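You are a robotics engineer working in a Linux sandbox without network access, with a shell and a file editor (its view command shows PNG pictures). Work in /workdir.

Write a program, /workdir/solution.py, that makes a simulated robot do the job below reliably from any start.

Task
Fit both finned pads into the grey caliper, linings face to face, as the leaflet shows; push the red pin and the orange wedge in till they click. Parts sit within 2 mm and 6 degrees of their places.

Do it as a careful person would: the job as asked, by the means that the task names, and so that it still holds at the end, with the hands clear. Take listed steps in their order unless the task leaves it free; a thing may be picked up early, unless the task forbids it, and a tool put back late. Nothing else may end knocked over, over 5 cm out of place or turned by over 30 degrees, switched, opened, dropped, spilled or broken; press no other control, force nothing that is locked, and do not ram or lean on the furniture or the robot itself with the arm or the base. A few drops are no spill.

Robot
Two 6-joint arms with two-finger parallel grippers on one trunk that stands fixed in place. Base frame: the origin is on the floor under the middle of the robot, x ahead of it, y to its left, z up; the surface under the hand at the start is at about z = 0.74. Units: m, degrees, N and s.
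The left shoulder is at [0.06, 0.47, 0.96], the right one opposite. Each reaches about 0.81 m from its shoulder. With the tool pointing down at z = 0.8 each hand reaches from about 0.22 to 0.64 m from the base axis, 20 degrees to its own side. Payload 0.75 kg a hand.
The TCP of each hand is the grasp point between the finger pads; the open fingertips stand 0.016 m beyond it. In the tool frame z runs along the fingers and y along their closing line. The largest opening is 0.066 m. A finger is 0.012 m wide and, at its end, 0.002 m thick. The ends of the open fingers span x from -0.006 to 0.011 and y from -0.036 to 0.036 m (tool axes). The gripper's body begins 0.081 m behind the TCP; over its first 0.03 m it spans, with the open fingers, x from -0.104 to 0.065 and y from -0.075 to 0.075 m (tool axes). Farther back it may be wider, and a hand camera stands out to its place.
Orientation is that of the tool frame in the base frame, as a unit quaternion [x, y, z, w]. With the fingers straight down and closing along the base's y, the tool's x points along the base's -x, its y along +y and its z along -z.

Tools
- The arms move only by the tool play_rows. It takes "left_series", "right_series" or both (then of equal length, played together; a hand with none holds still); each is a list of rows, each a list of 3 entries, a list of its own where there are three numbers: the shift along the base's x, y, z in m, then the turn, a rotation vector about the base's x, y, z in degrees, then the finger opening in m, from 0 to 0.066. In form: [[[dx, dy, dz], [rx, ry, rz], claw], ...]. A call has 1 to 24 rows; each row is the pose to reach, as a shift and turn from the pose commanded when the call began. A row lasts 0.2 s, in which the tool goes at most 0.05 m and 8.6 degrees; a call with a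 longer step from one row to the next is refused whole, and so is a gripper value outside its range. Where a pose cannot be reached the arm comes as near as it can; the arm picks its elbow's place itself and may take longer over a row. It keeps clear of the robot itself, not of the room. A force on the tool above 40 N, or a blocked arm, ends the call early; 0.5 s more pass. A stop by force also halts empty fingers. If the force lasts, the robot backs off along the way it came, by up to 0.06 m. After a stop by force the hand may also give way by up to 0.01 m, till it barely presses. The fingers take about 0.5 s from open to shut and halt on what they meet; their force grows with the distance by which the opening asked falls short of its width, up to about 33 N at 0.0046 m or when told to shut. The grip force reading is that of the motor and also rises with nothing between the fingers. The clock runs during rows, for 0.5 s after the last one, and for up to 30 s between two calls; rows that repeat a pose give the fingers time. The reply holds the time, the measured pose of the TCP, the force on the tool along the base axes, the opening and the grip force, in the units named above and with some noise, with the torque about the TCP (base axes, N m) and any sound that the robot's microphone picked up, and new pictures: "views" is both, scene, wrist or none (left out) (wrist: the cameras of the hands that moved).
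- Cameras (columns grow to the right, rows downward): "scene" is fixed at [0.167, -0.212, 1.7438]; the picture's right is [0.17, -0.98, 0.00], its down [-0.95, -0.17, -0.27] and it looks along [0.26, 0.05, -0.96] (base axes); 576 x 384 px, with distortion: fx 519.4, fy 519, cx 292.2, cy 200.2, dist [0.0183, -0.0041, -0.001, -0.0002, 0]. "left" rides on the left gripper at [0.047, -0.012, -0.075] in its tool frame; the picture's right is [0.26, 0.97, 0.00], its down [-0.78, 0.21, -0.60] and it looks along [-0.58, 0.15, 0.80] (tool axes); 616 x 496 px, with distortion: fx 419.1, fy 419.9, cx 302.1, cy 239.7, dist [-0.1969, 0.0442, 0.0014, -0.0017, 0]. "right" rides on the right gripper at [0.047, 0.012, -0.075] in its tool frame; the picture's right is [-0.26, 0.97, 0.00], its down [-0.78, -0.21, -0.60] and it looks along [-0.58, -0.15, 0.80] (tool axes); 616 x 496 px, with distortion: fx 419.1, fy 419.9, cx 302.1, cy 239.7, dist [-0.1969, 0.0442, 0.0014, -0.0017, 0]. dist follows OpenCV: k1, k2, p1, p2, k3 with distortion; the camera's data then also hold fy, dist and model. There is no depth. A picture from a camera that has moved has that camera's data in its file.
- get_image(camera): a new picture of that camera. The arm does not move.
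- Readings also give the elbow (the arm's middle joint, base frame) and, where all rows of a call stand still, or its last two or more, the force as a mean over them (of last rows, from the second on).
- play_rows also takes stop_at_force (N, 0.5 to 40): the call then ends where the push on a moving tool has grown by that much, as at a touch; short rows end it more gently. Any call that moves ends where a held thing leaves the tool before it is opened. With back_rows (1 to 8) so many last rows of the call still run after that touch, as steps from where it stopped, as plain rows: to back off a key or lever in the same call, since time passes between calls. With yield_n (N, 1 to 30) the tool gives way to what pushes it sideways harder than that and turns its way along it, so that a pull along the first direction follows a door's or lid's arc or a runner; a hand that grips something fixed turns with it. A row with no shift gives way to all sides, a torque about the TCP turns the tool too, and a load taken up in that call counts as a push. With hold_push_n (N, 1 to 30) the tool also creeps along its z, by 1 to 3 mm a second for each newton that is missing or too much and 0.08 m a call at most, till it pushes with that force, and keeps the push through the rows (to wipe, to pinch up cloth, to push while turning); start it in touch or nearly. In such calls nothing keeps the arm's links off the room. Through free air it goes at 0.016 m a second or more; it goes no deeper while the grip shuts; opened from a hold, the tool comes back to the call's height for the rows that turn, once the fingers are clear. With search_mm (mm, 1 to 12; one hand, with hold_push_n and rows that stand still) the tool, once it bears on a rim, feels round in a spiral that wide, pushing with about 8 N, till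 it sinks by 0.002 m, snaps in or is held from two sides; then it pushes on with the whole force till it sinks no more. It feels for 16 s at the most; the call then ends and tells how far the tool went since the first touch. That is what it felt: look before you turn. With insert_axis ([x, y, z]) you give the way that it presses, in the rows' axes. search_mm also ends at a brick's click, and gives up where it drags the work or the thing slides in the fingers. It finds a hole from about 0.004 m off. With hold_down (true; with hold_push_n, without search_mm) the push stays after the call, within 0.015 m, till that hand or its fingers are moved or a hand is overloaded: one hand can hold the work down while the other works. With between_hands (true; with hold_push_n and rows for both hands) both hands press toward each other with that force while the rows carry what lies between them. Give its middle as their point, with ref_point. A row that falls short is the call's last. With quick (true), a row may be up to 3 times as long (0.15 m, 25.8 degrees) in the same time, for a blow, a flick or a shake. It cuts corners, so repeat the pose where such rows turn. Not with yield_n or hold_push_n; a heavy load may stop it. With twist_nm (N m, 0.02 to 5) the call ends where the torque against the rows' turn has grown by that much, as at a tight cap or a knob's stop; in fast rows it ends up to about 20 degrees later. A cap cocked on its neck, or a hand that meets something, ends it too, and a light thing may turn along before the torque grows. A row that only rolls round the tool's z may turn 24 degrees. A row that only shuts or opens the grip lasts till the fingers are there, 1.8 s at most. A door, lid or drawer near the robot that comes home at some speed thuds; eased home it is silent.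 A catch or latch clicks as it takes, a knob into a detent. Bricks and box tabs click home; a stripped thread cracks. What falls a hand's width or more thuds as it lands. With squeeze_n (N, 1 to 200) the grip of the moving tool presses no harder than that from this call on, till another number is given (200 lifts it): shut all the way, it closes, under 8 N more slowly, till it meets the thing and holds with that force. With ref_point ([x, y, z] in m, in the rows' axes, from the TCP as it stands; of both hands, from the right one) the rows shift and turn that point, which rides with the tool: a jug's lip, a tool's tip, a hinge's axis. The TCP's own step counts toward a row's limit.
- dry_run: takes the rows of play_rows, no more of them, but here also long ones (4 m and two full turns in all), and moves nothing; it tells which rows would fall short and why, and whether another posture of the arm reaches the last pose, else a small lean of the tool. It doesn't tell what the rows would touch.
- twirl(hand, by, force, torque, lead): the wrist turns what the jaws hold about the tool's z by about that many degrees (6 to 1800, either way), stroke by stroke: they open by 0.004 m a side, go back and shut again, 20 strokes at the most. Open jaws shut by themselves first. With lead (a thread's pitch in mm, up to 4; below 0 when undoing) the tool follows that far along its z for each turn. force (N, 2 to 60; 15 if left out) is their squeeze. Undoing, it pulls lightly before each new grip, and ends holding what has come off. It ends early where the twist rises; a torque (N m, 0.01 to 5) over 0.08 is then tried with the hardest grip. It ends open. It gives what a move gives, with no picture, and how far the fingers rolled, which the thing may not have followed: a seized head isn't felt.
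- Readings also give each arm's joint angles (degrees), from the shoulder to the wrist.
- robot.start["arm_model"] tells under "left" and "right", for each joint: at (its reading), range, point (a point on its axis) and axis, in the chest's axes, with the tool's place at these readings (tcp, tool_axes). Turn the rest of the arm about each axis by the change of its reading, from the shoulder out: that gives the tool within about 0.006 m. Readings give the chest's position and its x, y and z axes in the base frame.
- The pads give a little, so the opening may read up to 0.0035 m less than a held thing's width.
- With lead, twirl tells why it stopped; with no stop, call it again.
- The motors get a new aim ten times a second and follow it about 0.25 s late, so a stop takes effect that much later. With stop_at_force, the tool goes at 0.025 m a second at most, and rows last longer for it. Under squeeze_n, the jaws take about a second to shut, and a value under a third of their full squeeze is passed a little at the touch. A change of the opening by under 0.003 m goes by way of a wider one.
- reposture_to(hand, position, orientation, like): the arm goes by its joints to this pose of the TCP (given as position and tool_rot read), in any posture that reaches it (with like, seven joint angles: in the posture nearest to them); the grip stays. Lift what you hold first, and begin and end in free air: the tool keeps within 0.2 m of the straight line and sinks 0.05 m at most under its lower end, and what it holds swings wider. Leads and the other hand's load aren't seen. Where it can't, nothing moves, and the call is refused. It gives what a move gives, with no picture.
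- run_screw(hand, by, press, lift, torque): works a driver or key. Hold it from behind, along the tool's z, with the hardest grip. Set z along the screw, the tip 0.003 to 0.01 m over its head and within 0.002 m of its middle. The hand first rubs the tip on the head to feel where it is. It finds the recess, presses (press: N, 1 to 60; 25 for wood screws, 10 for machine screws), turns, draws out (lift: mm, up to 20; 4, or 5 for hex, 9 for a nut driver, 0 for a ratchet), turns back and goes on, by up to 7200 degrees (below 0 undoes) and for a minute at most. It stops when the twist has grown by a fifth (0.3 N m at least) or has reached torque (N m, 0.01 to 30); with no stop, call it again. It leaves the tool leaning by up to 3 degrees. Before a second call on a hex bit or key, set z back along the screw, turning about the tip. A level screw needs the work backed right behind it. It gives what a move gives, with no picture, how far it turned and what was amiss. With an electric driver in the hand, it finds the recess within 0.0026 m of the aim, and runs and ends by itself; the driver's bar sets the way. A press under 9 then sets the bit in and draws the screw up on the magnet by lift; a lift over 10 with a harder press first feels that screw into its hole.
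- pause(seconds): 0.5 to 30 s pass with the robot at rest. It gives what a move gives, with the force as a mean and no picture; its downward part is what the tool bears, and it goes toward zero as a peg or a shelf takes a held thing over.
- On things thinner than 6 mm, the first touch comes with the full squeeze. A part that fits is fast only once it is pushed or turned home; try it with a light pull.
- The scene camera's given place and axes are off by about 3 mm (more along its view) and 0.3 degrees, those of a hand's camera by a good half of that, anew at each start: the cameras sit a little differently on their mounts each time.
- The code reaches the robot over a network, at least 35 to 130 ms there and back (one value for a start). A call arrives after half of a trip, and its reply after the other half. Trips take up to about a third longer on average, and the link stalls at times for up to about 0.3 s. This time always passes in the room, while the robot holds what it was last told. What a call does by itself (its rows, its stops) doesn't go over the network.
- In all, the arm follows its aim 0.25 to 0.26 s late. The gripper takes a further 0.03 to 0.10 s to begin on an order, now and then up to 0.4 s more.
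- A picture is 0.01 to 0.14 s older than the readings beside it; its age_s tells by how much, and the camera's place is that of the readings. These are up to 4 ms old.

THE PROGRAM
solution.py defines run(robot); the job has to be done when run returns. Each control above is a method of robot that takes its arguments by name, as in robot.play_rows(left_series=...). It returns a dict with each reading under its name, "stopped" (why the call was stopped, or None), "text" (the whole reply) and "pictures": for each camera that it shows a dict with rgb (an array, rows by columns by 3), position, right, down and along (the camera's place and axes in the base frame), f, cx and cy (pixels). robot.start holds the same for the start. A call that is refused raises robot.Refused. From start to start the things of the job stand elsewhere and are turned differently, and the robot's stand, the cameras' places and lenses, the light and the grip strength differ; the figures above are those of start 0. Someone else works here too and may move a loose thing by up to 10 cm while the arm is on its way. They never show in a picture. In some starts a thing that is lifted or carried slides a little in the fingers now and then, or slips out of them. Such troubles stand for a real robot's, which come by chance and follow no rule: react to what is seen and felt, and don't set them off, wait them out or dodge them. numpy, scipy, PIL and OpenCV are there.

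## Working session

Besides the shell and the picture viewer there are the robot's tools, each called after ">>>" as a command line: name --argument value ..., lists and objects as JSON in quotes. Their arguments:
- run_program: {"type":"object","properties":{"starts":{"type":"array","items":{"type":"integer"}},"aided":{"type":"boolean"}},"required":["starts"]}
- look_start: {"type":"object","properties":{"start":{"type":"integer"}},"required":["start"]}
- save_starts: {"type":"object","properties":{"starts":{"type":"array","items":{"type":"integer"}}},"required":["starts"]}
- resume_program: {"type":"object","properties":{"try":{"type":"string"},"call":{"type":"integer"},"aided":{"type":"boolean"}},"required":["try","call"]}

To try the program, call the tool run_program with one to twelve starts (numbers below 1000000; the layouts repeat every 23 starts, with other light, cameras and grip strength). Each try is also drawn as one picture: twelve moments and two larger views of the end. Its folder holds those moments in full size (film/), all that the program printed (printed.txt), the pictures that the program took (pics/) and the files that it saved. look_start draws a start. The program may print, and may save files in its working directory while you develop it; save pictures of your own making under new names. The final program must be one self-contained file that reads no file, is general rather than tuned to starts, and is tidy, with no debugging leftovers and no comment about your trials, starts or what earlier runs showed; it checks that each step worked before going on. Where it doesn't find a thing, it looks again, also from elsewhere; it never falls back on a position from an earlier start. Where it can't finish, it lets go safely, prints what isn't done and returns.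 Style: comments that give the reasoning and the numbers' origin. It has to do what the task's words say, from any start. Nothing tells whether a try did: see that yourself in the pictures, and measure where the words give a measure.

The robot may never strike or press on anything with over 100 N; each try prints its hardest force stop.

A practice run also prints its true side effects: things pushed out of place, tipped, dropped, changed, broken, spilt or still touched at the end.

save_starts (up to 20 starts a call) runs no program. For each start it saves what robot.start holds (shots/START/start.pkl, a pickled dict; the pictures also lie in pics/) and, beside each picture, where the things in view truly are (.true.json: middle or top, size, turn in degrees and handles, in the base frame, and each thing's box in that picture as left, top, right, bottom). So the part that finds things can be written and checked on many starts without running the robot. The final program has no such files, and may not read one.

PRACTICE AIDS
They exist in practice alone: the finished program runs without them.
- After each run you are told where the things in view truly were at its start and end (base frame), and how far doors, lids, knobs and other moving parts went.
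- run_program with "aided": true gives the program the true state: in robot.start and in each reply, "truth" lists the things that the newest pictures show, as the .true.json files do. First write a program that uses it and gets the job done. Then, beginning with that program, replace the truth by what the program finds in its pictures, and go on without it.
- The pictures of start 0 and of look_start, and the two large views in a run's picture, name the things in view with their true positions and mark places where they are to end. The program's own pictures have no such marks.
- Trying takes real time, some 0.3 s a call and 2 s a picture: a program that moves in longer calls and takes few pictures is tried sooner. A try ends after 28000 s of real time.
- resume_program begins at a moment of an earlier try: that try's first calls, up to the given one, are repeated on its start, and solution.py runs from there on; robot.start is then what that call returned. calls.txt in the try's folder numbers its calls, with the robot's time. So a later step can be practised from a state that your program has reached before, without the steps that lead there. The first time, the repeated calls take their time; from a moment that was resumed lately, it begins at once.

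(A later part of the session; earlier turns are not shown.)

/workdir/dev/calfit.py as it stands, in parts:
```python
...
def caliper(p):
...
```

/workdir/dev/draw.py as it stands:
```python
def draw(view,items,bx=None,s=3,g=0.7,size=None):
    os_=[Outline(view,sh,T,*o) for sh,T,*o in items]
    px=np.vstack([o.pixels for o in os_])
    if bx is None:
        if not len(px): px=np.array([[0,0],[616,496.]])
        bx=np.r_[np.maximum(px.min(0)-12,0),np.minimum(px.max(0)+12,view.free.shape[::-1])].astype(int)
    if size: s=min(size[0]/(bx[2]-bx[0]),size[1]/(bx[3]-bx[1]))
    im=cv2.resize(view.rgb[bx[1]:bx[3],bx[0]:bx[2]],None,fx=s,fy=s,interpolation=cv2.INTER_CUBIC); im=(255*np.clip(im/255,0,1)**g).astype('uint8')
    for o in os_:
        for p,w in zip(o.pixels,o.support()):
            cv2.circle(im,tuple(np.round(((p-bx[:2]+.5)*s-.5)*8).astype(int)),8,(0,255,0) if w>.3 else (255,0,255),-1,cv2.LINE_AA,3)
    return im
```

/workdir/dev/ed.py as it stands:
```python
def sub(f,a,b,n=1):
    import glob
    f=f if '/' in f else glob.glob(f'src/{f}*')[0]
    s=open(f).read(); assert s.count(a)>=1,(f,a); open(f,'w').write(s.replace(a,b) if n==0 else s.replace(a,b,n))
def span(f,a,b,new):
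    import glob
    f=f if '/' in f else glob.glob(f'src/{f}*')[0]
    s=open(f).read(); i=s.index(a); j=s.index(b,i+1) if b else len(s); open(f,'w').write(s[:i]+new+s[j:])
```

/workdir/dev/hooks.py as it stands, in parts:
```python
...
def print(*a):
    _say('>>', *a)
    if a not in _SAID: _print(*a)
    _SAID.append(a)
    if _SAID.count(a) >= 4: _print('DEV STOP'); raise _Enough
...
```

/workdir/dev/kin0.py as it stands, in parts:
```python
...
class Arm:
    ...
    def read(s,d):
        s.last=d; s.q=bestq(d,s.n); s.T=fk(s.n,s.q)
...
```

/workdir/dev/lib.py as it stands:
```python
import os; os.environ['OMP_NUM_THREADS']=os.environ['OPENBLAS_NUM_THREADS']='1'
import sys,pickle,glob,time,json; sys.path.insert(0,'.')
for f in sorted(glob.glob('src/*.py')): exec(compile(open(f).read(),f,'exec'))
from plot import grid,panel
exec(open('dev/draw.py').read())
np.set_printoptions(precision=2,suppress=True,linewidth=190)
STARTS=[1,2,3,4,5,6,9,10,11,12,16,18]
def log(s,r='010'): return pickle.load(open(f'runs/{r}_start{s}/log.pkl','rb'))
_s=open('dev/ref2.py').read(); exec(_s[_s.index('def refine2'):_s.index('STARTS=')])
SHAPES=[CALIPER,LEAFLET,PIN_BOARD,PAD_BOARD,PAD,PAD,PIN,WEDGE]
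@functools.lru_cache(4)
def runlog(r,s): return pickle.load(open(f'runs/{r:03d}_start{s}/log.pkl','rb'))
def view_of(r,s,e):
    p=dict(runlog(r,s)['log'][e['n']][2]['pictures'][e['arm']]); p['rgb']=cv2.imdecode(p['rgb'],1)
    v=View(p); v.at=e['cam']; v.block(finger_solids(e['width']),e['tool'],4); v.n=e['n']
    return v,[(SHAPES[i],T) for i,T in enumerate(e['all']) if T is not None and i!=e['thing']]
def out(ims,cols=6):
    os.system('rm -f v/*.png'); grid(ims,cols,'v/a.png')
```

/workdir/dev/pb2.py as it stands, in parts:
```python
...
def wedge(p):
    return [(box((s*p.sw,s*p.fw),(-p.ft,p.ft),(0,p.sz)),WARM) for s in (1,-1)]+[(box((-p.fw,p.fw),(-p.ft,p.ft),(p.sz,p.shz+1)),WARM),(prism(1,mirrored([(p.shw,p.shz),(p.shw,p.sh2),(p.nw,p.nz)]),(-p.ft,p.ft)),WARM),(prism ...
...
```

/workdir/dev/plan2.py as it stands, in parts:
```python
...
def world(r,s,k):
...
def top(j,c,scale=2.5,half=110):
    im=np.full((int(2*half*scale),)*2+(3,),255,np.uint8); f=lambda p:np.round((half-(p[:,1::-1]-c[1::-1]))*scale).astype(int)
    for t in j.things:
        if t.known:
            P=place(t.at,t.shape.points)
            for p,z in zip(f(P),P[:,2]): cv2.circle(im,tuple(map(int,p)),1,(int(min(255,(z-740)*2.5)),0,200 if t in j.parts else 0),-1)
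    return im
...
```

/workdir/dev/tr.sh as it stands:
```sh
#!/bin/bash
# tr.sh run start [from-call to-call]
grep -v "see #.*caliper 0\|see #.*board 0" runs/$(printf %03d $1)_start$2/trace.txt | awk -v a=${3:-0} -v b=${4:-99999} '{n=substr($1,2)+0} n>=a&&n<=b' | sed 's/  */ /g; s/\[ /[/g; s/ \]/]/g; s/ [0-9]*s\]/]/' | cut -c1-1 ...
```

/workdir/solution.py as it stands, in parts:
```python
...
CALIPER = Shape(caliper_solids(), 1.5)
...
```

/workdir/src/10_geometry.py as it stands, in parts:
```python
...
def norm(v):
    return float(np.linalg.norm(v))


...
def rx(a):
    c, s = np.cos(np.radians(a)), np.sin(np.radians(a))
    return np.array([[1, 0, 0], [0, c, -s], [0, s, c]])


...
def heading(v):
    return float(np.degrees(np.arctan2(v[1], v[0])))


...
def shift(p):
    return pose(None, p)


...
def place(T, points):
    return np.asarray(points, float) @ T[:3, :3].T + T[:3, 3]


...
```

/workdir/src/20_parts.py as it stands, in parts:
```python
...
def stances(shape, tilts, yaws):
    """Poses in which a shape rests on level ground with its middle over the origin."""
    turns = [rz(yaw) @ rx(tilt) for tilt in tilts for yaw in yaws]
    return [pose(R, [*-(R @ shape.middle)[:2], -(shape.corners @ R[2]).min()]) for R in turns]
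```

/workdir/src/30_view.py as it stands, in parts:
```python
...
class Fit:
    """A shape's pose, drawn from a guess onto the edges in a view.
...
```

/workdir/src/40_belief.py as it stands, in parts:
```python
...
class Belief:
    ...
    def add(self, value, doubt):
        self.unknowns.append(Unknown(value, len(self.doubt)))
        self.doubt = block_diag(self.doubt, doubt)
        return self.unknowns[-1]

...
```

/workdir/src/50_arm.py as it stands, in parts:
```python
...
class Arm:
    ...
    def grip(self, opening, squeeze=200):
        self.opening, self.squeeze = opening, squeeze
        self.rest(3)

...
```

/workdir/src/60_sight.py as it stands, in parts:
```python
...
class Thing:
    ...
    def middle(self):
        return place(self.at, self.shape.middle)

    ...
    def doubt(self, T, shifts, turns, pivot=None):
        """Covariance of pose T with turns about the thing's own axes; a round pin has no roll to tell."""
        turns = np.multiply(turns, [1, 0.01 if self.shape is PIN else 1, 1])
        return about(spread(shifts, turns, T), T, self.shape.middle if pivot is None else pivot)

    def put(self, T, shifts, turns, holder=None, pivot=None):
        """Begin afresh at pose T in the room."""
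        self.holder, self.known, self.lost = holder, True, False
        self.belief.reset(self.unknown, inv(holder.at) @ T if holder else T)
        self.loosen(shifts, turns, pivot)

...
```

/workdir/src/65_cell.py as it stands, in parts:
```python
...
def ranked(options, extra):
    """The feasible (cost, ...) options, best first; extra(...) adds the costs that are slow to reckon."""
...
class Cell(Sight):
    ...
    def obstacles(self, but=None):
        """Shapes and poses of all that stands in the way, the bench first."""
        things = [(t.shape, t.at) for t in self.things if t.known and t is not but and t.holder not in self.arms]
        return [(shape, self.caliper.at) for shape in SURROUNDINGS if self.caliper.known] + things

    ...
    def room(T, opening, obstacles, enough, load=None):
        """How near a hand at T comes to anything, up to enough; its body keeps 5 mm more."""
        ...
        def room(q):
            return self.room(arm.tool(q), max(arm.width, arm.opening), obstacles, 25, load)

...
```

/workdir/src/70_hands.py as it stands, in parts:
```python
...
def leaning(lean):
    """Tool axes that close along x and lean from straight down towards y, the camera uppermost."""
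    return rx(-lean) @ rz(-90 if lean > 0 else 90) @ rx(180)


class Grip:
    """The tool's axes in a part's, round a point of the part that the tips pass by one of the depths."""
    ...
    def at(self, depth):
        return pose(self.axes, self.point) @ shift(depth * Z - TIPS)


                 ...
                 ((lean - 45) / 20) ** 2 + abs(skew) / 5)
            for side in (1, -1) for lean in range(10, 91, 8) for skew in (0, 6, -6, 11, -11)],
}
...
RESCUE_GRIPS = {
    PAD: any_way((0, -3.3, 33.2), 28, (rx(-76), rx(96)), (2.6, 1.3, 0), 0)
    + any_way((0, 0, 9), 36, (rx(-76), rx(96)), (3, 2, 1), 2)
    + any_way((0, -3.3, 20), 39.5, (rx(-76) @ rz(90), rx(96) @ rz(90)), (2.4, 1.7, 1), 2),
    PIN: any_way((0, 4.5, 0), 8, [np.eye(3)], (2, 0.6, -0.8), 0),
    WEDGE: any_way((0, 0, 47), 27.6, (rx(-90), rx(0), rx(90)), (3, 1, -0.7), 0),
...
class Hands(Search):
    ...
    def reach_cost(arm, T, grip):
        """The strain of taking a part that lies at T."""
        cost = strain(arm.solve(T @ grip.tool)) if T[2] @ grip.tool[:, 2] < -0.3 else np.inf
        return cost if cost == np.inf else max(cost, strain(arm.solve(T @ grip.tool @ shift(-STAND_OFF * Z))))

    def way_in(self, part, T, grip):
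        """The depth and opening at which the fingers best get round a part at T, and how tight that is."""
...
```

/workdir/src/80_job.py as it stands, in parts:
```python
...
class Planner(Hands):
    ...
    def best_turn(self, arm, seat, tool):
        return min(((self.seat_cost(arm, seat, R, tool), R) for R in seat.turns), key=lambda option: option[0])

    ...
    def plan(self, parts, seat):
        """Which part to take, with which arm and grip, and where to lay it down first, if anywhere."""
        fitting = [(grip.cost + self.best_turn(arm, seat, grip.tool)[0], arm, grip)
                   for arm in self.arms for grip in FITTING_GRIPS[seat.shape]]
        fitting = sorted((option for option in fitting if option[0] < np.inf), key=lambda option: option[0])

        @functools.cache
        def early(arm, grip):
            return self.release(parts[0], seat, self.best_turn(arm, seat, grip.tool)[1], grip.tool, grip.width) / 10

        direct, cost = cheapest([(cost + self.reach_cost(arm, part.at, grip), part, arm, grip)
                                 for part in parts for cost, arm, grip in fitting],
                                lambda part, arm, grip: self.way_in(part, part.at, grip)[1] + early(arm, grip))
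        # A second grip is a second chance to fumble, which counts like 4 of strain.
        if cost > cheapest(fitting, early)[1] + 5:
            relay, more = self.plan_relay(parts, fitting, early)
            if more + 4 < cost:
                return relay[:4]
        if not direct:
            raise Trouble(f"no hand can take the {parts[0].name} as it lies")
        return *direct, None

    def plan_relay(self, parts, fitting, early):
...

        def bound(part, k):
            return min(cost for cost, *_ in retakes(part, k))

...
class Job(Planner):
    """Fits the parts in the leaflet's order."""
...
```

```bash
cd /workdir && bash dev/tr.sh 19 20 | head -170
```

```text
[2] survey
[28] see #12 r wedge 0.45 n227 [0.5 -1. -0.3 2.2 0.8 -1.4]
[28] see #13 r pin 0.62 n119 [0.2 -0.4 -0.1 -0.2 0. -0.2]
[28] inspect pad
[35] see #16 l pad 0.65 n306 [-0.4 -0.5 -0.2 -0.1 0.2 0.1]
[35] see #17 r pad 0.50 n285 [0. 0.3 0.4 0.1 -0.2 -0.]
[35] inspect pad
[40] see #20 r pad 0.59 n306 [-0.2 0.9 -0.1 -0.4 -1.8 -0.2]
[40] see #21 l pad 0.43 n304 [-0.2 -0.3 0.7 0.1 1.5 0.2]
[40] plan first pad [325. -12. 743.] left w28 lean 68 skew -0 0s
[40] take pad left 
[42] see #23 l pad 0.46 n316 [-0.4 -0.2 -0. 0.9 0.5 0.1]
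[44] see #25 l pad 0.45 n311 [0.1 -0.1 0.1 0.1 -0.1 -0.]
[51] push [0. 0. 28.] 0N miss [0.4 -0.6 0.8] F [3.6, -6.5, -7.3] w 26.9 q2 75
[52] see #28 l pad 0.53 n252 [0.1 -1.4 1.8 -1.6 -0.7 1.3]
[52] insert left first pad
[55] see #30 l pad 0.54 n254 [0.1 0.1 0. 0. -0. -0.2]
[57] view from r [-148. -83. 75.] q [57. 5. 123. -64. 34. 39.]
[57] see #32 r pad 0.41 n252 [-0.2 0.6 -0.5 0.2 -0.7 0.4]
[59] see #34 l pad 0.54 n256 [0.1 0.2 -0.1 1.8 0. 0.2]
[60] see #36 r pad 0.39 n255 [0.2 0.3 0.3 -1. -0.4 0.2]
[62] push [-0.2 -0.1 -10.2] 0N miss [1.3 -1. 5.7] F [-18.2, 20.0, 8.6] w 26.9 q2 55
[63] see #38 r pad 0.46 n249 [0.4 0.5 -0.7 0.5 -1. -0.1]
[63] entered False nose [2.2 -0.8 25.3] tail [1.4 -0.8 25.3]
[64] push [0. 0. 12.7] 0N miss [1.3 0.6 0.] F [11.8, -12.1, -7.3] w 26.9 q2 54
[65] see #40 r pad 0.40 n255 [0.6 0.2 0.2 0.1 -0.2 -0.5]
[68] see #42 l pad 0.54 n256 [-0.7 -0.5 0.4 1.1 1. 0.5]
[69] see #44 r pad 0.42 n256 [0. 0. -0.2 -0.8 -0.3 0.1]
[71] push [0.3 0.1 -8.6] 0N miss [1.5 -1.3 5.7] F [-14.5, 16.2, 9.3] w 26.9 q2 54
[72] see #46 r pad 0.46 n248 [0.4 0.3 -0.1 0.4 -0.9 -0.4]
[72] entered False nose [2.4 -1.1 25.6] tail [1.6 -1.2 25.6]
[73] push [0. 0. 12.4] 0N miss [0.6 -0.3 1.3] F [10.8, -12.6, -8.8] w 26.9 q2 54
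[74] see #48 r pad 0.40 n256 [0.6 0.5 -0.4 -0. 0. -0.5]
[78] see #50 l pad 0.55 n257 [-0.9 -1.1 0.6 -0.9 1.3 0.1]
[79] see #52 r pad 0.39 n256 [0.1 0.3 0.1 0.4 -0.3 0.1]
[81] push [0.2 0.4 -9.2] 0N miss [0.3 -0. -0.2] F [-12.2, 11.4, 5.4] w 26.9 q2 56
[82] see #54 r pad 0.43 n208 [0.1 0.3 -0.9 -0.1 -0.4 -0.1]
[82] entered True nose [0.6 0.1 18.9] tail [0.4 0.3 18.9]
[83] push [-0.5 -0.3 -5.9] 0N miss [-0.2 0.2 -0.1] F [-11.6, 12.8, 5.4] w 26.9 q2 56
[88] see #57 r pad 0.49 n164 [-0.1 0. -1.3 -0.5 -0.4 -0.9]
[88] see #58 l pad 0.46 n180 [-0.2 -0.5 0.2 -1.7 0.2 0.2]
[88] entered True nose [-0.2 -1.2 -1.3] tail [-0.4 0.3 -1.3]
[88] inspect pad
[93] see #60 l pad 0.65 n307 [-0.6 0.6 -0.2 -0.4 -0.9 -0.2]
[93] see #61 l pad 0.39 n306 [0.1 -0.2 0.7 0.2 0.7 0.1]
[93] plan second pad [317. -87. 743.] right w28 lean 60 skew -0 0s
[93] take pad right 
[96] see #63 r pad 0.41 n318 [-0.6 -0. -0.2 0.2 0.7 -0.]
[98] see #65 r pad 0.43 n309 [-0. -0.2 -0. 0.1 -0. -0.]
[103] push [0. 0. 28.] 0N miss [1. -0. 1.1] F [-1.5, -1.1, -6.9] w 26.9 q2 91
[104] see #66 r pad 0.59 n238 [-1.1 -0.8 -4.6 6.2 11.5 -0.9]
[104] insert right second pad
[106] see #68 r pad 0.45 n234 [0. 1.2 -1.4 3.3 -0.3 -1.1]
[108] view from l [-149. 84. 73.] q [-67. 39. 66. 35. 46. -43.]
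[108] see #70 l pad 0.46 n262 [-0.1 -0. -0.8 0.6 -0.1 -0.]
[110] see #72 r pad 0.52 n235 [0. -0.1 0. -1.1 -0.1 -0.1]
[111] see #74 l pad 0.49 n262 [0.1 -0.1 -0.2 0.4 -0.3 0.]
[118] push [-0.6 -0.1 -10.3] 0N miss [-0. -0.2 0.] F [-5.4, -2.9, 4.2] w 26.9 q2 96
[119] see #76 l pad 0.49 n211 [0.2 -0.6 -0.5 -0.3 -0.5 0.5]
[119] entered True nose [0.2 -0.8 19.4] tail [0. -0.6 19.4]
[120] push [-0.1 0.5 -7.] 0N miss [0.5 -0.7 0.9] F [3.5, 2.2, 3.9] w 26.9 q2 96
[121] push [-0.5 0.7 -7.] 0N miss [-0. -0.6 1.9] F [4.2, -0.6, 5.1] w 26.9 q2 97
[122] push [0. 0.6 -4.3] 0N miss [0. -0.1 0.2] F [-11.7, -8.2, 4.5] w 26.9 q2 97
[127] see #79 l pad 0.58 n150 [-0.2 -0.1 -1.6 0.2 -1.1 0.4]
[127] see #80 r pad 0.38 n184 [-0.1 -0.2 -0.2 0.3 0.5 -0.3]
[127] entered True nose [-0. -0. -1.8] tail [-0.4 -0.4 -1.8]
[127] inspect pin
[132] see #84 r pin 0.45 n127 [-1. -1.1 -0.5 -1. -0. 0.3]
[132] see #85 r pin 0.53 n130 [0.1 0.5 1.3 0.8 0. -0.1]
[132] plan pin [422. -278. 766.] right w8 lean 31 skew 0 0s
[132] take pin right 
[134] see #88 r pin 0.54 n110 [0.5 0.9 0.1 0. 0. -0.2]
[136] see #91 r pin 0.57 n102 [0. 0. 0.1 0. 0. -0.1]
[139] push [0. 0. 28.] 0N miss [1.8 -0.3 -0.3] F [1.4, 0.3, -8.1] w 6.5 q2 115
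[140] see #93 r pin 0.42 n28 [-0.5 0.2 0.3 0.9 0. 1.2]
[140] insert right pin
[142] see #95 r pin 0.52 n28 [0.5 0.4 0.8 2.5 -0. -0.7]
[144] view from l [-190. 107. 45.] q [-74. 48. 65. 60. 42. -70.]
[144] see #97 l pin 0.50 n123 [0.1 -1. -0.8 -3.7 0. -0.4]
[146] see #99 r pin 0.56 n28 [-0. 0.1 0.1 0.5 -0. 0.2]
[147] see #101 l pin 0.54 n123 [0. -0.3 -0.2 -0.8 -0. -0.2]
[151] push [-0.4 9.2 0.1] 0N miss [0.1 0.6 0.1] F [-11.8, -6.0, 2.2] w 6.5 q2 100
[152] see #103 l pin 0.51 n106 [-0. 0.1 -0.1 -0.3 0. 0.1]
[152] entered True nose [0.5 -34. -0.1] tail [0.3 -34. 0.1]
[153] push [-0.2 7. -0.1] 0N miss [0.3 -0. 0.] F [-14.6, -7.1, 1.7] w 6.5 q2 99
[154] push [-0.3 7. -0.] 0N miss [0.8 -5. -2.3] F [-9.6, -11.0, 4.3] w 6.5 q2 98
[155] push [-0.8 3. 2.3] 4N miss [-0.7 1.8 -0.4] F [14.3, 2.9, -7.3] w 6.7 q2 98
[156] push [0.7 7. 0.3] 4N miss [0.8 -2.2 -0.1] F [-16.3, -15.1, 3.5] w 6.7 q2 97
[157] push [-0.7 7. 0.1] 4N miss [0.5 -2.7 -0.4] F [-13.0, -14.5, 4.8] w 6.7 q2 96
[158] push [-0.5 7. 0.4] 4N miss [0.6 -3. -0.3] F [-14.5, -13.8, 4.9] w 6.7 q2 96
[159] push [-0.6 3. 0.3] 8N miss [-0.2 0.4 0.] F [7.2, -3.3, -6.6] w 6.7 q2 96
[164] see #106 l pin 0.49 n54 [0.1 0.3 0.3 -0.7 0. 0.]
[164] see #107 r pin 0.32 n32 [-0.2 0.3 0.1 -0.4 -0. -0.3]
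[164] entered True nose [0. -1.4 -0.] tail [-0.2 -1.4 0.9]
[164] verify pin pin
[167] view from r [-130. -25. 105.] q [60. 25. 97. -44. 62. 16.]
[169] view from r [-98. -17. 138.] q [62. 20. 119. -90. 48. -59.]
[169] see #110 r pin 0.56 n57 [-0.1 -1.3 -0.2 0.1 -0. 0.]
[169] see #111 r pin 0.61 n65 [-0.2 -0.2 -0. -0. -0. 0.1]
[169] entered True nose [-0.3 -3.5 -0.2] tail [-0.5 -3.5 0.6]
[169] press pin pin
[173] push [0.4 7. -0.1] 0N miss [0.3 -1.9 -1.] F [-13.6, -7.7, 3.5] w 0.0 q2 104
[174] push [-0.3 7. 1.] 0N miss [1.2 -6.5 -1.8] F [-13.8, -13.0, 4.1] w 0.0 q2 104
[175] push [-1.2 3. 1.8] 4N miss [1.1 -1.8 -0.5] F [13.9, -3.0, -10.4] w 0.0 q2 104
[176] !! ['heard: snap']
[176] push [-1.1 3. 0.5] 8N miss [-0.1 -1.2 0.1] F [-1.2, -12.8, 2.9] w 0.0 q2 104
[178] push [-0.1 -27.2 16.] 0N miss [-1.6 0.7 -1.] F [13.1, 5.3, -8.3] w 0.0 q2 107
[178] verify pin pin
[181] view from r [-133. -23. 106.] q [49. 14. 109. -22. 36. 49.]
[183] view from r [-100. -16. 138.] q [63. 27. 97. -55. 66. -36.]
[183] see #114 r pin 0.66 n48 [-0.1 0.2 -0.2 0.2 -0. -0.]
[183] see #115 r pin 0.63 n37 [-0. -0.1 -0. -0. 0. 0.3]
[183] entered True nose [-0.6 0.1 -0.3] tail [-0.4 0.1 0.4]
[183] inspect wedge
[187] see #120 r wedge 0.49 n132 [0.5 -0.2 0. -0.9 -0.4 -0.1]
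[187] see #121 r wedge 0.46 n175 [-0.2 0.2 -0.2 0.9 0.3 -0.1]
[187] plan wedge [493. -281. 779.] right w28 lean 26 skew 0 0s
[187] take wedge right 
[190] see #123 r wedge 0.43 n82 [0.4 0. -0.5 5.1 -0.5 0.6]
[190] >> Trouble: there is no room for the fingers at the wedge.
[190] recover wedge
[190] inspect wedge
[194] see #127 r wedge 0.51 n110 [-0.4 0. 0.4 -1.2 0.4 -0.4]
[194] see #128 r wedge 0.50 n163 [0.1 0.1 -0.6 1.2 -0.5 0.3]
[194] plan wedge [494. -281. 779.] right w28 lean 26 skew 0 0s
[194] take wedge right 
[196] see #130 r wedge 0.41 n123 [-0. -1.6 0.1 -2.1 0.6 0.5]
[198] see #132 r wedge 0.59 n105 [-0.2 1. -0.6 1.1 0.2 0.1]
[201] push [0. 0. 28.] 0N miss [-0.8 -0.2 -0.] F [-2.1, -0.4, -8.6] w 26.9 q2 97
[202] see #134 r wedge 0.72 n43 [-0. 0.2 -0. 0. 0.1 -0.2]
[202] insert right wedge
[204] see #136 r wedge 0.67 n67 [0. 1. 1.2 2. -0.2 -0.1]
[206] view from l [-144. 85. 77.] q [-66. 38. 62. 32. 50. -38.]
[206] see #137 l wedge 0.43 n242 [-0. -0.1 0. -1.5 0.1 0.1]
[208] see #139 r wedge 0.69 n66 [-0. 0.1 0.1 1.1 0.1 0.1]
[209] see #140 l wedge 0.40 n243 [-0.2 -0.2 0.1 -0.9 0.1 0.]
[212] push [-0.8 0. -8.1] 0N miss [-0.8 -0.2 0.1] F [4.0, 0.5, 4.5] w 26.9 q2 86
[213] see #141 l wedge 0.46 n227 [-0.1 -0. -0.3 -0.1 0.3 -0.5]
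[213] entered True nose [-1.5 -0.1 27.6] tail [-1. -0.2 27.6]
[214] push [1.1 0.2 -7.] 0N miss [-1. -0.3 1.1] F [-0.2, 1.9, 5.1] w 26.9 q2 86
[215] push [1. 0.2 -7.] 0N miss [-0.7 0.4 -0.8] F [2.2, 0.5, 5.5] w 26.9 q2 86
[216] push [0.7 -0.4 -7.] 0N miss [-0.4 0.4 0.1] F [3.1, 2.9, 5.7] w 26.9 q2 87
[217] push [0.3 -0.4 -7.] 0N miss [-0.6 -0.6 1.1] F [4.3, 2.4, 5.9] w 26.9 q2 87
[218] !! ['heard: snap']
[218] push [0.6 0.6 -6.] 0N miss [-0.4 0. 4.6] F [0.1, -2.0, 8.3] w 26.9 q2 88
[223] see #142 l caliper NOT SEEN 
[223] see #144 l wedge 0.53 n138 [-0.3 0.1 -2.9 -0.6 0. -0.3]
[223] see #145 r wedge 0.52 n117 [0.2 -0.2 -0.1 0.4 -0. 0.7]
[223] entered True nose [0. -0.2 -1.1] tail [0. 0. -1.1]
[225] >> Both pads, the pin and the wedge are fitted.
[225] end; cpu 375s
```

```bash
cd /workdir && time python3 dev/diag.py
```

```text
(1.7, 'benchF') l 28 2.4 [0.08, -0.5, -0.86] [-0.0, -0.9, 0.5] [-46.0, 65.0, 44.0, -30.0, 43.0, -118.0]
(1.2, 'benchF') l 28 0.4 [0.08, -0.64, -0.77] [0.0, 0.8, -0.6] [-44.0, 62.0, 53.0, -47.0, 34.0, 77.0]
(-0.2, 'benchF') l 28 0.6 [0.2, -0.49, -0.85] [0.0, 0.9, -0.5] [-48.0, 61.0, 51.0, -23.0, 33.0, 55.0]
(-0.2, 'benchF') l 28 0.2 [0.2, -0.49, -0.85] [-0.0, -0.9, 0.5] [-48.0, 61.0, 54.0, -24.0, 31.0, -123.0]
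(-0.4, 'benchF') l 28 0.1 [0.2, -0.63, -0.75] [0.0, 0.8, -0.6] [-46.0, 59.0, 61.0, -46.0, 23.0, 76.0]
(-0.9, 'pad boardH') l 28 0.2 [0.08, -0.64, -0.77] [-0.0, -0.8, 0.6] [-44.0, 62.0, 55.0, -49.0, 33.0, -100.0]
(5, 'benchH') r 27.6 9.2 [-0.01, -0.36, -0.93] [-0.5, -0.8, 0.3] [51.0, 60.0, 41.0, -13.0, 96.0, -6.0]
(5, 'benchH') r 27.6 2.2 [-0.25, -0.03, -0.97] [-0.6, -0.8, 0.2] [43.0, 55.0, 50.0, 8.0, 87.0, -14.0]
(5, 'benchH') r 27.6 1.7 [0.31, 0.46, -0.83] [0.5, 0.7, 0.6] [43.0, 28.0, 109.0, 37.0, 12.0, 133.0]
(5, 'benchH') r 27.6 1.5 [-0.18, -0.08, -0.98] [-0.6, -0.8, 0.2] [44.0, 53.0, 52.0, 4.0, 86.0, -12.0]
(5, 'benchH') r 27.6 1.2 [0.34, 0.69, -0.64] [0.4, 0.5, 0.8] [38.0, 30.0, 117.0, 126.0, 24.0, 39.0]
(5, 'benchH') r 27.6 1.0 [-0.1, -0.14, -0.98] [-0.6, -0.8, 0.2] [47.0, 52.0, 54.0, -2.0, 84.0, -9.0]
[(np.float64(0.0), 'l', 26, inf, 0), (np.float64(0.0), 'l', 34, inf, 0), (np.float64(0.0), 'l', 42, inf, 0), (np.float64(0.0), 'l', 50, inf, 0), (np.float64(0.0), 'l', 58, inf, 0), (np.float64(0.0), 'l', 66, inf, 0), (np.float64(0.0), 'l', 74, inf, 0), (np.float64(0.0), 'l', 82, inf, 0), (np.float64(0.0), 'l', 90, inf, inf), (np.float64(0.0), 'r', 74, inf, 0)]
real	0m2.205s
user	0m2.072s
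sys	0m0.132s
```

```bash
cd /workdir && cat > dev/diag2.py <<'E'
from plan2 import *
import plan1
j,parts,seat=world(20,10,3)
print([p.middle.round() for p in parts], j.caliper.at[:3,3], j.pad_board.middle, j.pin_board.middle)
part=min(parts,key=lambda p:p.middle[2]); print(part.at)
rs=list(itertools.islice(ranked([(grip.cost + j.reach_cost(arm, part.at, grip), part, arm, grip) for grip in RESCUE_GRIPS[part.shape] for arm in j.arms], lambda part, arm, grip: j.way_in(part, part.at, grip)[1]),10))
for c,p,a,g in rs: print(c,a.name,g.width,(p.at@g.tool)[:3,2])
im1=top(j,part.middle,1.6,200)
j=plan1.world(13); print(j.caliper.at[:3,3], j.wedge.at, j.pin_board.middle)
out([im1,top(j,np.array([400,0,0]),1,320)],2)
E
python3 dev/diag2.py
```

```text
[array([475., -53., 743.]), array([475., -53., 744.])] [ 494.83 -110.66  739.77] [444.28  23.71 752.64] [ 345.97 -181.38  754.9 ]
[[  1.     0.04  -0.06 476.43]
 [ -0.07   0.23  -0.97 -33.86]
 [ -0.03   0.97   0.24 741.05]
 [  0.     0.     0.     1.  ]]
[500.  80. 740.] [[  0.83   0.56   0.   422.02]
 [ -0.56   0.83   0.   -94.57]
 [  0.     0.     1.   752.  ]
 [  0.     0.     0.     1.  ]] [393.   -75.   754.95]
```

View /workdir/v/a.png

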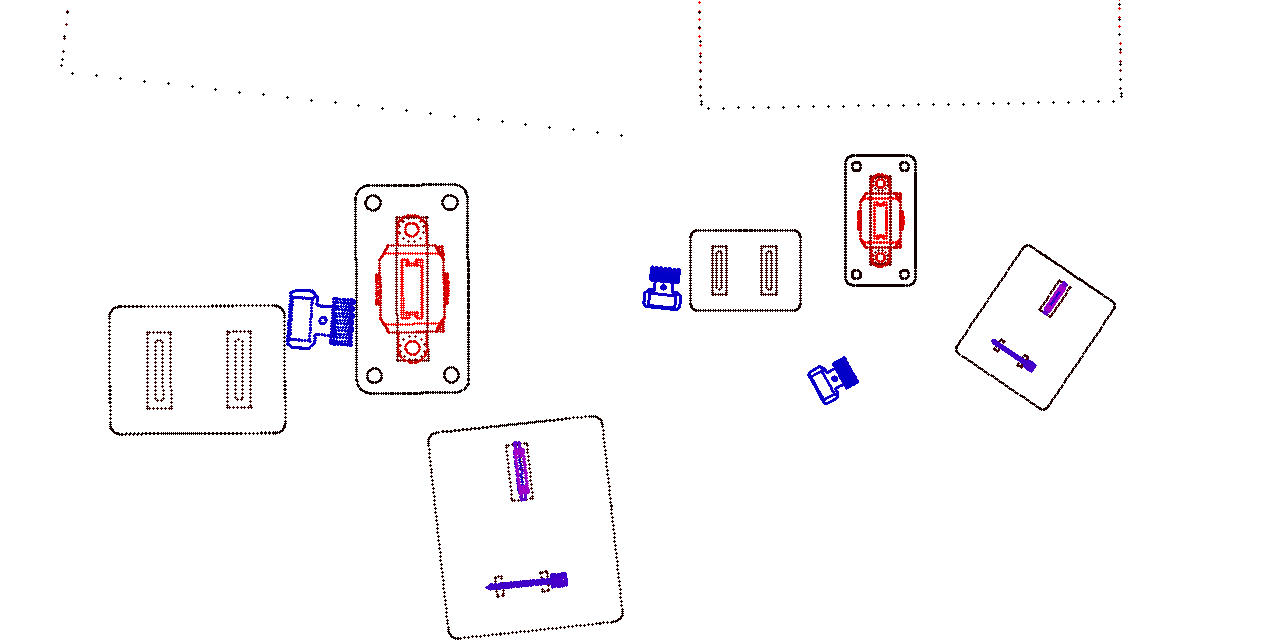

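```bash
cd /workdir && python3 dev/plan2.py 20:10:0 20:10:1 20:10:2; cat > dev/diag2.py <<'E'
from plan2 import *
import plan1
j=plan1.world(13)
for p,s in zip(j.parts,j.seats[:3]): p.put(j.caliper.at@s.at(s.turns[0]),1,1,j.caliper)
s=j.seats[3]; w=j.wedge
for a in j.arms:
  print(a.name)
  for side in (1,-1):
    for skew in (0,11,-11,20,-20):
        print(side,skew,' '.join('%5.1f/%-5.1f'%(j.best_turn(a,s,g.tool)[0], j.reach_cost(a,w.at,g)) for lean in range(20,91,10) for g in [Grip((0, 0, 47), 27.6, leaning(side * lean) @ rx(skew), (3, 1, -0.7),0)]))
E
python3 dev/diag2.py
```

```text
(20, 10, 0) l28/18/-6(0.0 1.8) 0s
(20, 10, 1) l28/32/-8(1.1 1.1)>l28/10/-6(0.0 0.0) 3s
(20, 10, 2) FAIL 2s
right
1 0   inf/inf     inf/inf     inf/inf     4.5/inf     0.8/inf     0.1/inf     0.1/inf     inf/inf  
1 11   inf/inf     inf/inf     inf/inf     inf/inf     inf/inf     inf/inf     inf/inf     inf/inf  
1 -11   inf/inf     inf/inf     2.8/inf     0.1/inf     0.0/inf     0.0/inf     0.1/inf     1.8/inf  
1 20   inf/inf     inf/inf     inf/inf     inf/inf     inf/inf     inf/inf     inf/inf     inf/inf  
1 -20   inf/inf     5.0/inf     0.4/inf     0.3/inf     0.4/inf     0.4/inf     inf/inf     inf/inf  
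-1 0   inf/0.1     inf/0.6     inf/inf     4.5/inf     0.8/inf     0.1/inf     0.1/inf     inf/inf  
-1 11   inf/0.0     inf/0.0     inf/0.0     inf/0.0     inf/inf     inf/inf     inf/inf     inf/inf  
-1 -11   inf/inf     inf/0.9     2.8/inf     0.1/inf     0.0/inf     0.0/inf     0.1/inf     1.8/inf  
-1 20   inf/0.0     inf/0.0     inf/0.0     inf/0.0     inf/0.0     inf/0.7     inf/inf     inf/inf  
-1 -20   inf/0.0     5.0/0.1     0.4/0.4     0.3/inf     0.4/inf     0.4/inf     inf/inf     inf/inf  
left
1 0   0.1/inf     0.0/inf     0.0/inf     0.0/inf     0.0/inf     0.0/inf     0.0/inf     0.0/inf  
1 11   0.1/inf     0.1/inf     0.0/4.3     0.0/inf     0.0/inf     0.0/inf     0.0/inf     0.3/inf  
1 -11   5.7/inf     0.8/inf     0.0/inf     0.0/inf     0.0/inf     0.0/inf     0.0/inf     0.0/inf  
1 20   0.2/1.3     0.2/0.3     0.2/0.0     0.1/0.0     0.1/0.0     0.3/0.3     1.6/inf     inf/inf  
1 -20   inf/inf     inf/inf     2.6/inf     0.6/inf     0.1/inf     0.0/inf     0.0/inf     0.3/inf  
-1 0   0.1/inf     0.0/inf     0.0/inf     0.0/inf     0.0/inf     0.0/inf     0.0/inf     0.0/inf  
-1 11   0.1/inf     0.1/inf     0.0/inf     0.0/inf     0.0/inf     0.0/inf     0.0/inf     0.3/inf  
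-1 -11   5.7/inf     0.8/inf     0.0/inf     0.0/inf     0.0/inf     0.0/inf     0.0/inf     0.0/inf  
-1 20   0.2/inf     0.2/inf     0.2/inf     0.1/inf     0.1/inf     0.3/inf     1.6/inf     inf/inf  
-1 -20   inf/inf     inf/inf     2.6/inf     0.6/inf     0.1/inf     0.0/inf     0.0/inf     0.3/inf  
```

```bash
cd /workdir && cat > /tmp/e.py <<'E'
exec(open('dev/ed.py').read())
span('80','''        @functools.cache
        def retakes(part, k):''','''        def bound(part, k):''','''        @functools.cache
        def steep(tilt):
            """The best fitting grips that keep off the bench when the part lies on it at this tilt."""
            T, bench = self.caliper.at @ stances(parts[0].shape, [tilt], [0])[0], self.obstacles()[:1]
            return [(cost, arm, grip) for cost, arm, grip in fitting
                    if self.room(T @ grip.at(grip.depths[-1]), grip.width + 5, bench, 2) > 1][:10]

        @functools.cache
        def retakes(part, k):
            T = places(part)[k]
            return [(cost + self.reach_cost(arm, T, grip), arm, grip)
                    for cost, arm, grip in steep(round(90 - heading(T[2, 1:]), 1))] + [(np.inf,)]

''')
sub('70','''for side in (1, -1) for lean in range(10, 91, 8) for skew in (0, 6, -6, 11, -11)],''','''for side in (1, -1) for lean in range(10, 91, 8) for skew in (0, 6, -6, 11, -11, 16, -16)],''')
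E
python3 /tmp/e.py; time python3 dev/plan1.py
```

```text
 0 [500. -70.] l28/60/-0(0.3 2.8) | r28/60/6(0.0 1.2) | r8/38/0(0.0 1.1) | r28/42/0(0.0 0.0) | 2s
 1 [450.  80.] l28/60/-0(0.0 0.0) | r28/60/-0(0.3 0.6) | r8/38/0(0.0 1.1) | r28/50/0(0.0 0.0) | 1s
 2 [450. -20.] l28/52/-0(0.0 0.1) | r28/68/11(0.2 1.0) | r8/40/-12(0.0 1.0) | r28/42/0(0.2 0.0) | 1s
 3 [450. -70.] l28/68/11(0.0 1.1) | l40/76/0(0.0 0.3)>r28/60/-0(0.0 0.0) | r8/38/0(0.0 1.1) | r28/42/0(0.0 0.0) | 6s
 4 [450.  30.] l28/68/-0(0.1 0.0) | r28/86/-0(0.0 2.1)>r28/52/-0(0.0 0.0) | r8/38/0(0.0 1.1) | r28/34/0(0.0 0.0) | 7s
 5 [450. -70.] l28/60/-0(0.0 0.0) | l28/96/-0(0.0 0.0)>r28/60/-0(0.0 0.0) | r8/38/0(0.0 1.1) | r28/34/0(0.0 0.6) | 6s
 6 [450.  80.] l28/52/-0(0.0 0.0) | l40/76/0(0.0 0.3)>r28/60/-0(0.0 0.0) | r8/38/0(0.0 1.1) | r28/30/16(0.1 0.0) | 8s
 7 [450. -70.] l28/52/-0(0.0 0.0) | l28/76/0(0.0 0.0)>r28/60/-0(0.0 0.0) | r8/38/0(0.0 1.1) | r28/42/0(0.0 0.0) | 7s
 8 [450.  30.] l28/44/-0(0.0 0.0) | r28/68/-0(1.9 0.0) | r8/38/0(0.2 1.1) | r28/42/0(0.0 0.0) | 1s
 9 [450.  80.] l36/76/0(0.0 0.1)>l28/44/-0(0.0 0.0) | r28/60/6(0.1 0.5) | r8/40/-12(0.0 1.0) | r28/42/0(0.7 0.0) | 12s
10 [ 500. -120.] l28/60/6(0.0 1.3) | l28/116/8(1.3 3.7)>r28/60/-0(0.0 0.0) | r8/38/0(0.0 1.1) | r28/42/-0(0.0 0.0) | 9s
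11 [500.  80.] l28/44/-0(0.0 0.0) | r28/68/-0(0.0 0.0) | r8/45/0(0.0 0.9) | r28/50/6(0.0 0.0) | 1s
12 [450. -20.] l28/60/-0(0.1 0.0) | l36/76/0(0.0 0.0)>r28/60/-0(0.0 0.0) | r8/38/0(0.0 1.1) | r28/42/-0(0.0 0.0) | 8s
13 [500.  80.] l28/60/-6(0.7 0.5) | l28/76/0(0.0 2.0)>r28/68/-0(0.0 0.0) | r8/40/-12(0.4 1.0) | r28/44/16(1.2 0.0) | 5s
14 [450. -20.] l28/60/-0(0.0 0.0) | l28/76/0(0.0 0.0)>r28/60/-0(0.0 0.0) | r8/38/0(0.0 1.1) | r28/26/0(0.0 0.0) | 10s
15 [450. -20.] r28/76/0(0.0 0.0)>l28/44/-0(0.0 0.0) | r28/106/-0(0.1 0.0)>r28/60/-0(0.0 0.0) | r8/38/0(0.0 1.1) | r28/42/0(0.0 0.0) | 15s
16 [ 500. -120.] l28/60/6(0.0 0.5) | r28/60/-6(0.0 3.8) | r8/38/0(0.0 1.1) | r28/42/0(0.0 0.0) | 16s
17 [450.  80.] l28/52/-0(0.6 1.7) | r28/84/-0(0.0 0.0) | r8/38/0(0.0 1.1) | r28/50/0(0.0 0.0) | 1s
18 [ 450. -120.] r28/76/0(0.0 0.0)>l28/68/-0(0.0 0.0) | r28/68/-11(0.0 3.2) | r8/38/0(0.0 1.1) | r28/42/-0(0.0 0.0) | 13s
19 [450.  80.] l28/68/-0(0.0 0.0) | l40/76/0(0.0 0.3)>r28/60/-0(0.0 0.0) | r8/47/-11(0.0 0.7) | r28/50/0(0.1 0.0) | 6s
20 [ 450. -120.] l28/68/-0(0.0 0.0) | r28/60/-0(0.0 0.0) | r8/31/0(0.0 1.2) | r28/26/0(0.0 0.0) | 2s
21 [450.  80.] l28/44/-0(0.0 0.0) | r28/52/-0(0.0 0.0) | r8/40/-12(0.2 1.0) | l28/28/11(0.1 0.0) | 1s
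22 [500. 130.] l28/68/-0(0.1 0.0) | l28/106/-8(0.0 1.8)>r28/68/-11(0.0 1.0) | r8/45/0(0.0 0.9) | l28/26/-0(0.0 0.0) | 3s
real	1m12.966s
user	2m20.831s
sys	0m0.157s
```

```bash
cd /workdir && cat > dev/seated.py <<'E'
# score of the seat hypotheses in logged views, against what sat there
from lib import *
class R: start=log(1)[0]['d']
j=Job(R)
def one(a):
    r,s=a; L=runlog(r,s); rows=[]; tr=open(f'runs/{r:03d}_start{s}/trace.txt').read().split('\n')
    n=lambda l:int(l[1:].split()[0])
    ins={k:[n(l) for l in tr if ' insert ' in l and l.rstrip().endswith(st.name)] for k,st in enumerate(j.seats)}
    ver={k:[n(l) for l in tr if ' verify ' in l and l.rstrip().endswith(st.name)] for k,st in enumerate(j.seats)}
    cut=min([n(l) for l in tr if 'not to be seen in the caliper' in l or 'no hand can' in l]+[9999]); done=set()
    for i,e in enumerate(L['sees']):
        if e['thing']!=0 or e['n'] in done or e['n']>cut+10 or not e['score']: continue
        done.add(e['n']); C=e['at']@shift(-1.5*Z*(r<=20)); d=e['cam'][:3,3]-place(C,[0,0,105])
        if norm(d)>230 or norm(d)<140: continue
        v,_=view_of(r,s,e); state=[1 if ver[k] and e['n']>ver[k][0] else 0 if not ins[k] or e['n']<ins[k][0] else None for k in range(4)]
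        if None in state: continue
        for k,st in enumerate(j.seats):
            if k and not state[k-1]: continue
            oth=[(CALIPER,C)]+[(x.shape,C@x.at(x.turns[0])) for m,x in enumerate(j.seats) if m!=k and state[m]]
            fs=[Fit(v,st.shape,T,st.parts[0].doubt(T,.7,1),3,oth) for sh in np.arange(0,st.mouth,2 if not state[k] else 50) for T in [C@st.at(st.turns[0],sh)]]
            f=max(fs,key=lambda f:f.score); rows.append((k,state[k],sum(state),round(f.score,2),round(f.count),(r,s,i),d.round().astype(int).tolist()))
    return rows
if __name__=='__main__':
    import multiprocessing as mp
    rows=sum(mp.Pool(2).map(one,[tuple(map(int,a.split(':'))) for a in sys.argv[1:]]),[]); pickle.dump(rows,open('/tmp/seated.pkl','wb'))
    for k in range(4):
        for st in (0,1): print(k,st,sorted(x[3] for x in rows if x[:2]==(k,st) and x[2]<=k+1))
    for x in sorted(rows):
        if x[1] and x[2]<=x[0]+1 and x[3]<.4: print(x)
E
time python3 dev/seated.py 20:3 20:4 20:10 20:13 20:15 20:22
```

```text
0 0 [0.0, 0.0, 0.0, 0.0, 0.02, 0.05, 0.08, 0.16, 0.24]
0 1 [0.0, 0.15, 0.29, 0.3, 0.32, 0.32, 0.34, 0.34, 0.34, 0.35, 0.35, 0.35, 0.36, 0.36, 0.36, 0.36, 0.36, 0.38, 0.38, 0.39, 0.39, 0.4, 0.4, 0.4, 0.42, 0.44, 0.44, 0.44, 0.44, 0.45, 0.46, 0.47, 0.47, 0.6]
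1 0 [0.04, 0.05, 0.05, 0.05, 0.05, 0.05, 0.05, 0.05, 0.05, 0.05, 0.06, 0.06, 0.06, 0.06, 0.06, 0.06, 0.06, 0.07, 0.07, 0.07, 0.07, 0.07, 0.07, 0.07, 0.07, 0.08, 0.08, 0.08, 0.09, 0.1, 0.11, 0.15, 0.18, 0.31]
1 1 [0.23, 0.34, 0.35, 0.38, 0.39, 0.45]
2 0 [0.02, 0.02, 0.03, 0.04, 0.04, 0.04]
2 1 [0.11, 0.13, 0.23, 0.24, 0.57, 0.58, 0.59, 0.59, 0.6, 0.6, 0.63, 0.64, 0.64, 0.68]
3 0 [0.01, 0.01, 0.01, 0.01, 0.02, 0.02, 0.02, 0.02, 0.02, 0.02, 0.03, 0.03, 0.03, 0.03]
3 1 []
(0, 1, 1, 0.0, 1, (20, 22, 58), [-75, 120, 51])
(0, 1, 1, 0.15, 67, (20, 15, 57), [-157, 24, 80])
(0, 1, 1, 0.29, 66, (20, 22, 52), [118, 119, 53])
(0, 1, 1, 0.3, 279, (20, 4, 47), [-140, -16, 58])
(0, 1, 1, 0.32, 228, (20, 15, 50), [-98, -23, 142])
(0, 1, 1, 0.32, 278, (20, 4, 54), [-138, -14, 58])
(0, 1, 1, 0.34, 19, (20, 22, 45), [1, 117, 80])
(0, 1, 1, 0.34, 231, (20, 10, 55), [-1, -7, 183])
(0, 1, 1, 0.34, 233, (20, 22, 42), [-97, -24, 129])
(0, 1, 1, 0.35, 231, (20, 13, 37), [-99, -24, 137])
(0, 1, 1, 0.35, 252, (20, 15, 49), [-132, -30, 110])
(0, 1, 1, 0.35, 258, (20, 22, 41), [-132, -30, 97])
(0, 1, 1, 0.36, 49, (20, 22, 56), [73, 91, 78])
(0, 1, 1, 0.36, 232, (20, 4, 35), [-98, -26, 137])
(0, 1, 1, 0.36, 234, (20, 15, 54), [-99, -23, 131])
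(0, 1, 1, 0.36, 252, (20, 3, 62), [-130, -31, 108])
(0, 1, 1, 0.36, 276, (20, 4, 38), [-140, -53, 60])
(0, 1, 1, 0.38, 254, (20, 4, 34), [-132, -29, 103])
(0, 1, 1, 0.38, 254, (20, 10, 43), [-131, -30, 105])
(0, 1, 1, 0.39, 253, (20, 22, 37), [-132, -30, 108])
(0, 1, 1, 0.39, 254, (20, 13, 36), [-132, -31, 102])
(1, 1, 2, 0.23, 237, (20, 15, 80), [-99, -11, 140])
(1, 1, 2, 0.34, 212, (20, 4, 80), [-132, -17, 106])
(1, 1, 2, 0.35, 213, (20, 15, 79), [-131, -17, 105])
(1, 1, 2, 0.38, 215, (20, 13, 60), [-132, -17, 109])
(1, 1, 2, 0.39, 208, (20, 13, 61), [-87, -42, 141])
(2, 1, 3, 0.11, 59, (20, 4, 110), [-132, -35, 97])
(2, 1, 3, 0.13, 50, (20, 4, 111), [-99, -28, 132])
(2, 1, 3, 0.23, 50, (20, 15, 111), [-98, -28, 130])
(2, 1, 3, 0.24, 59, (20, 15, 110), [-131, -34, 97])
real	0m15.355s
user	0m25.390s
sys	0m1.214s
```

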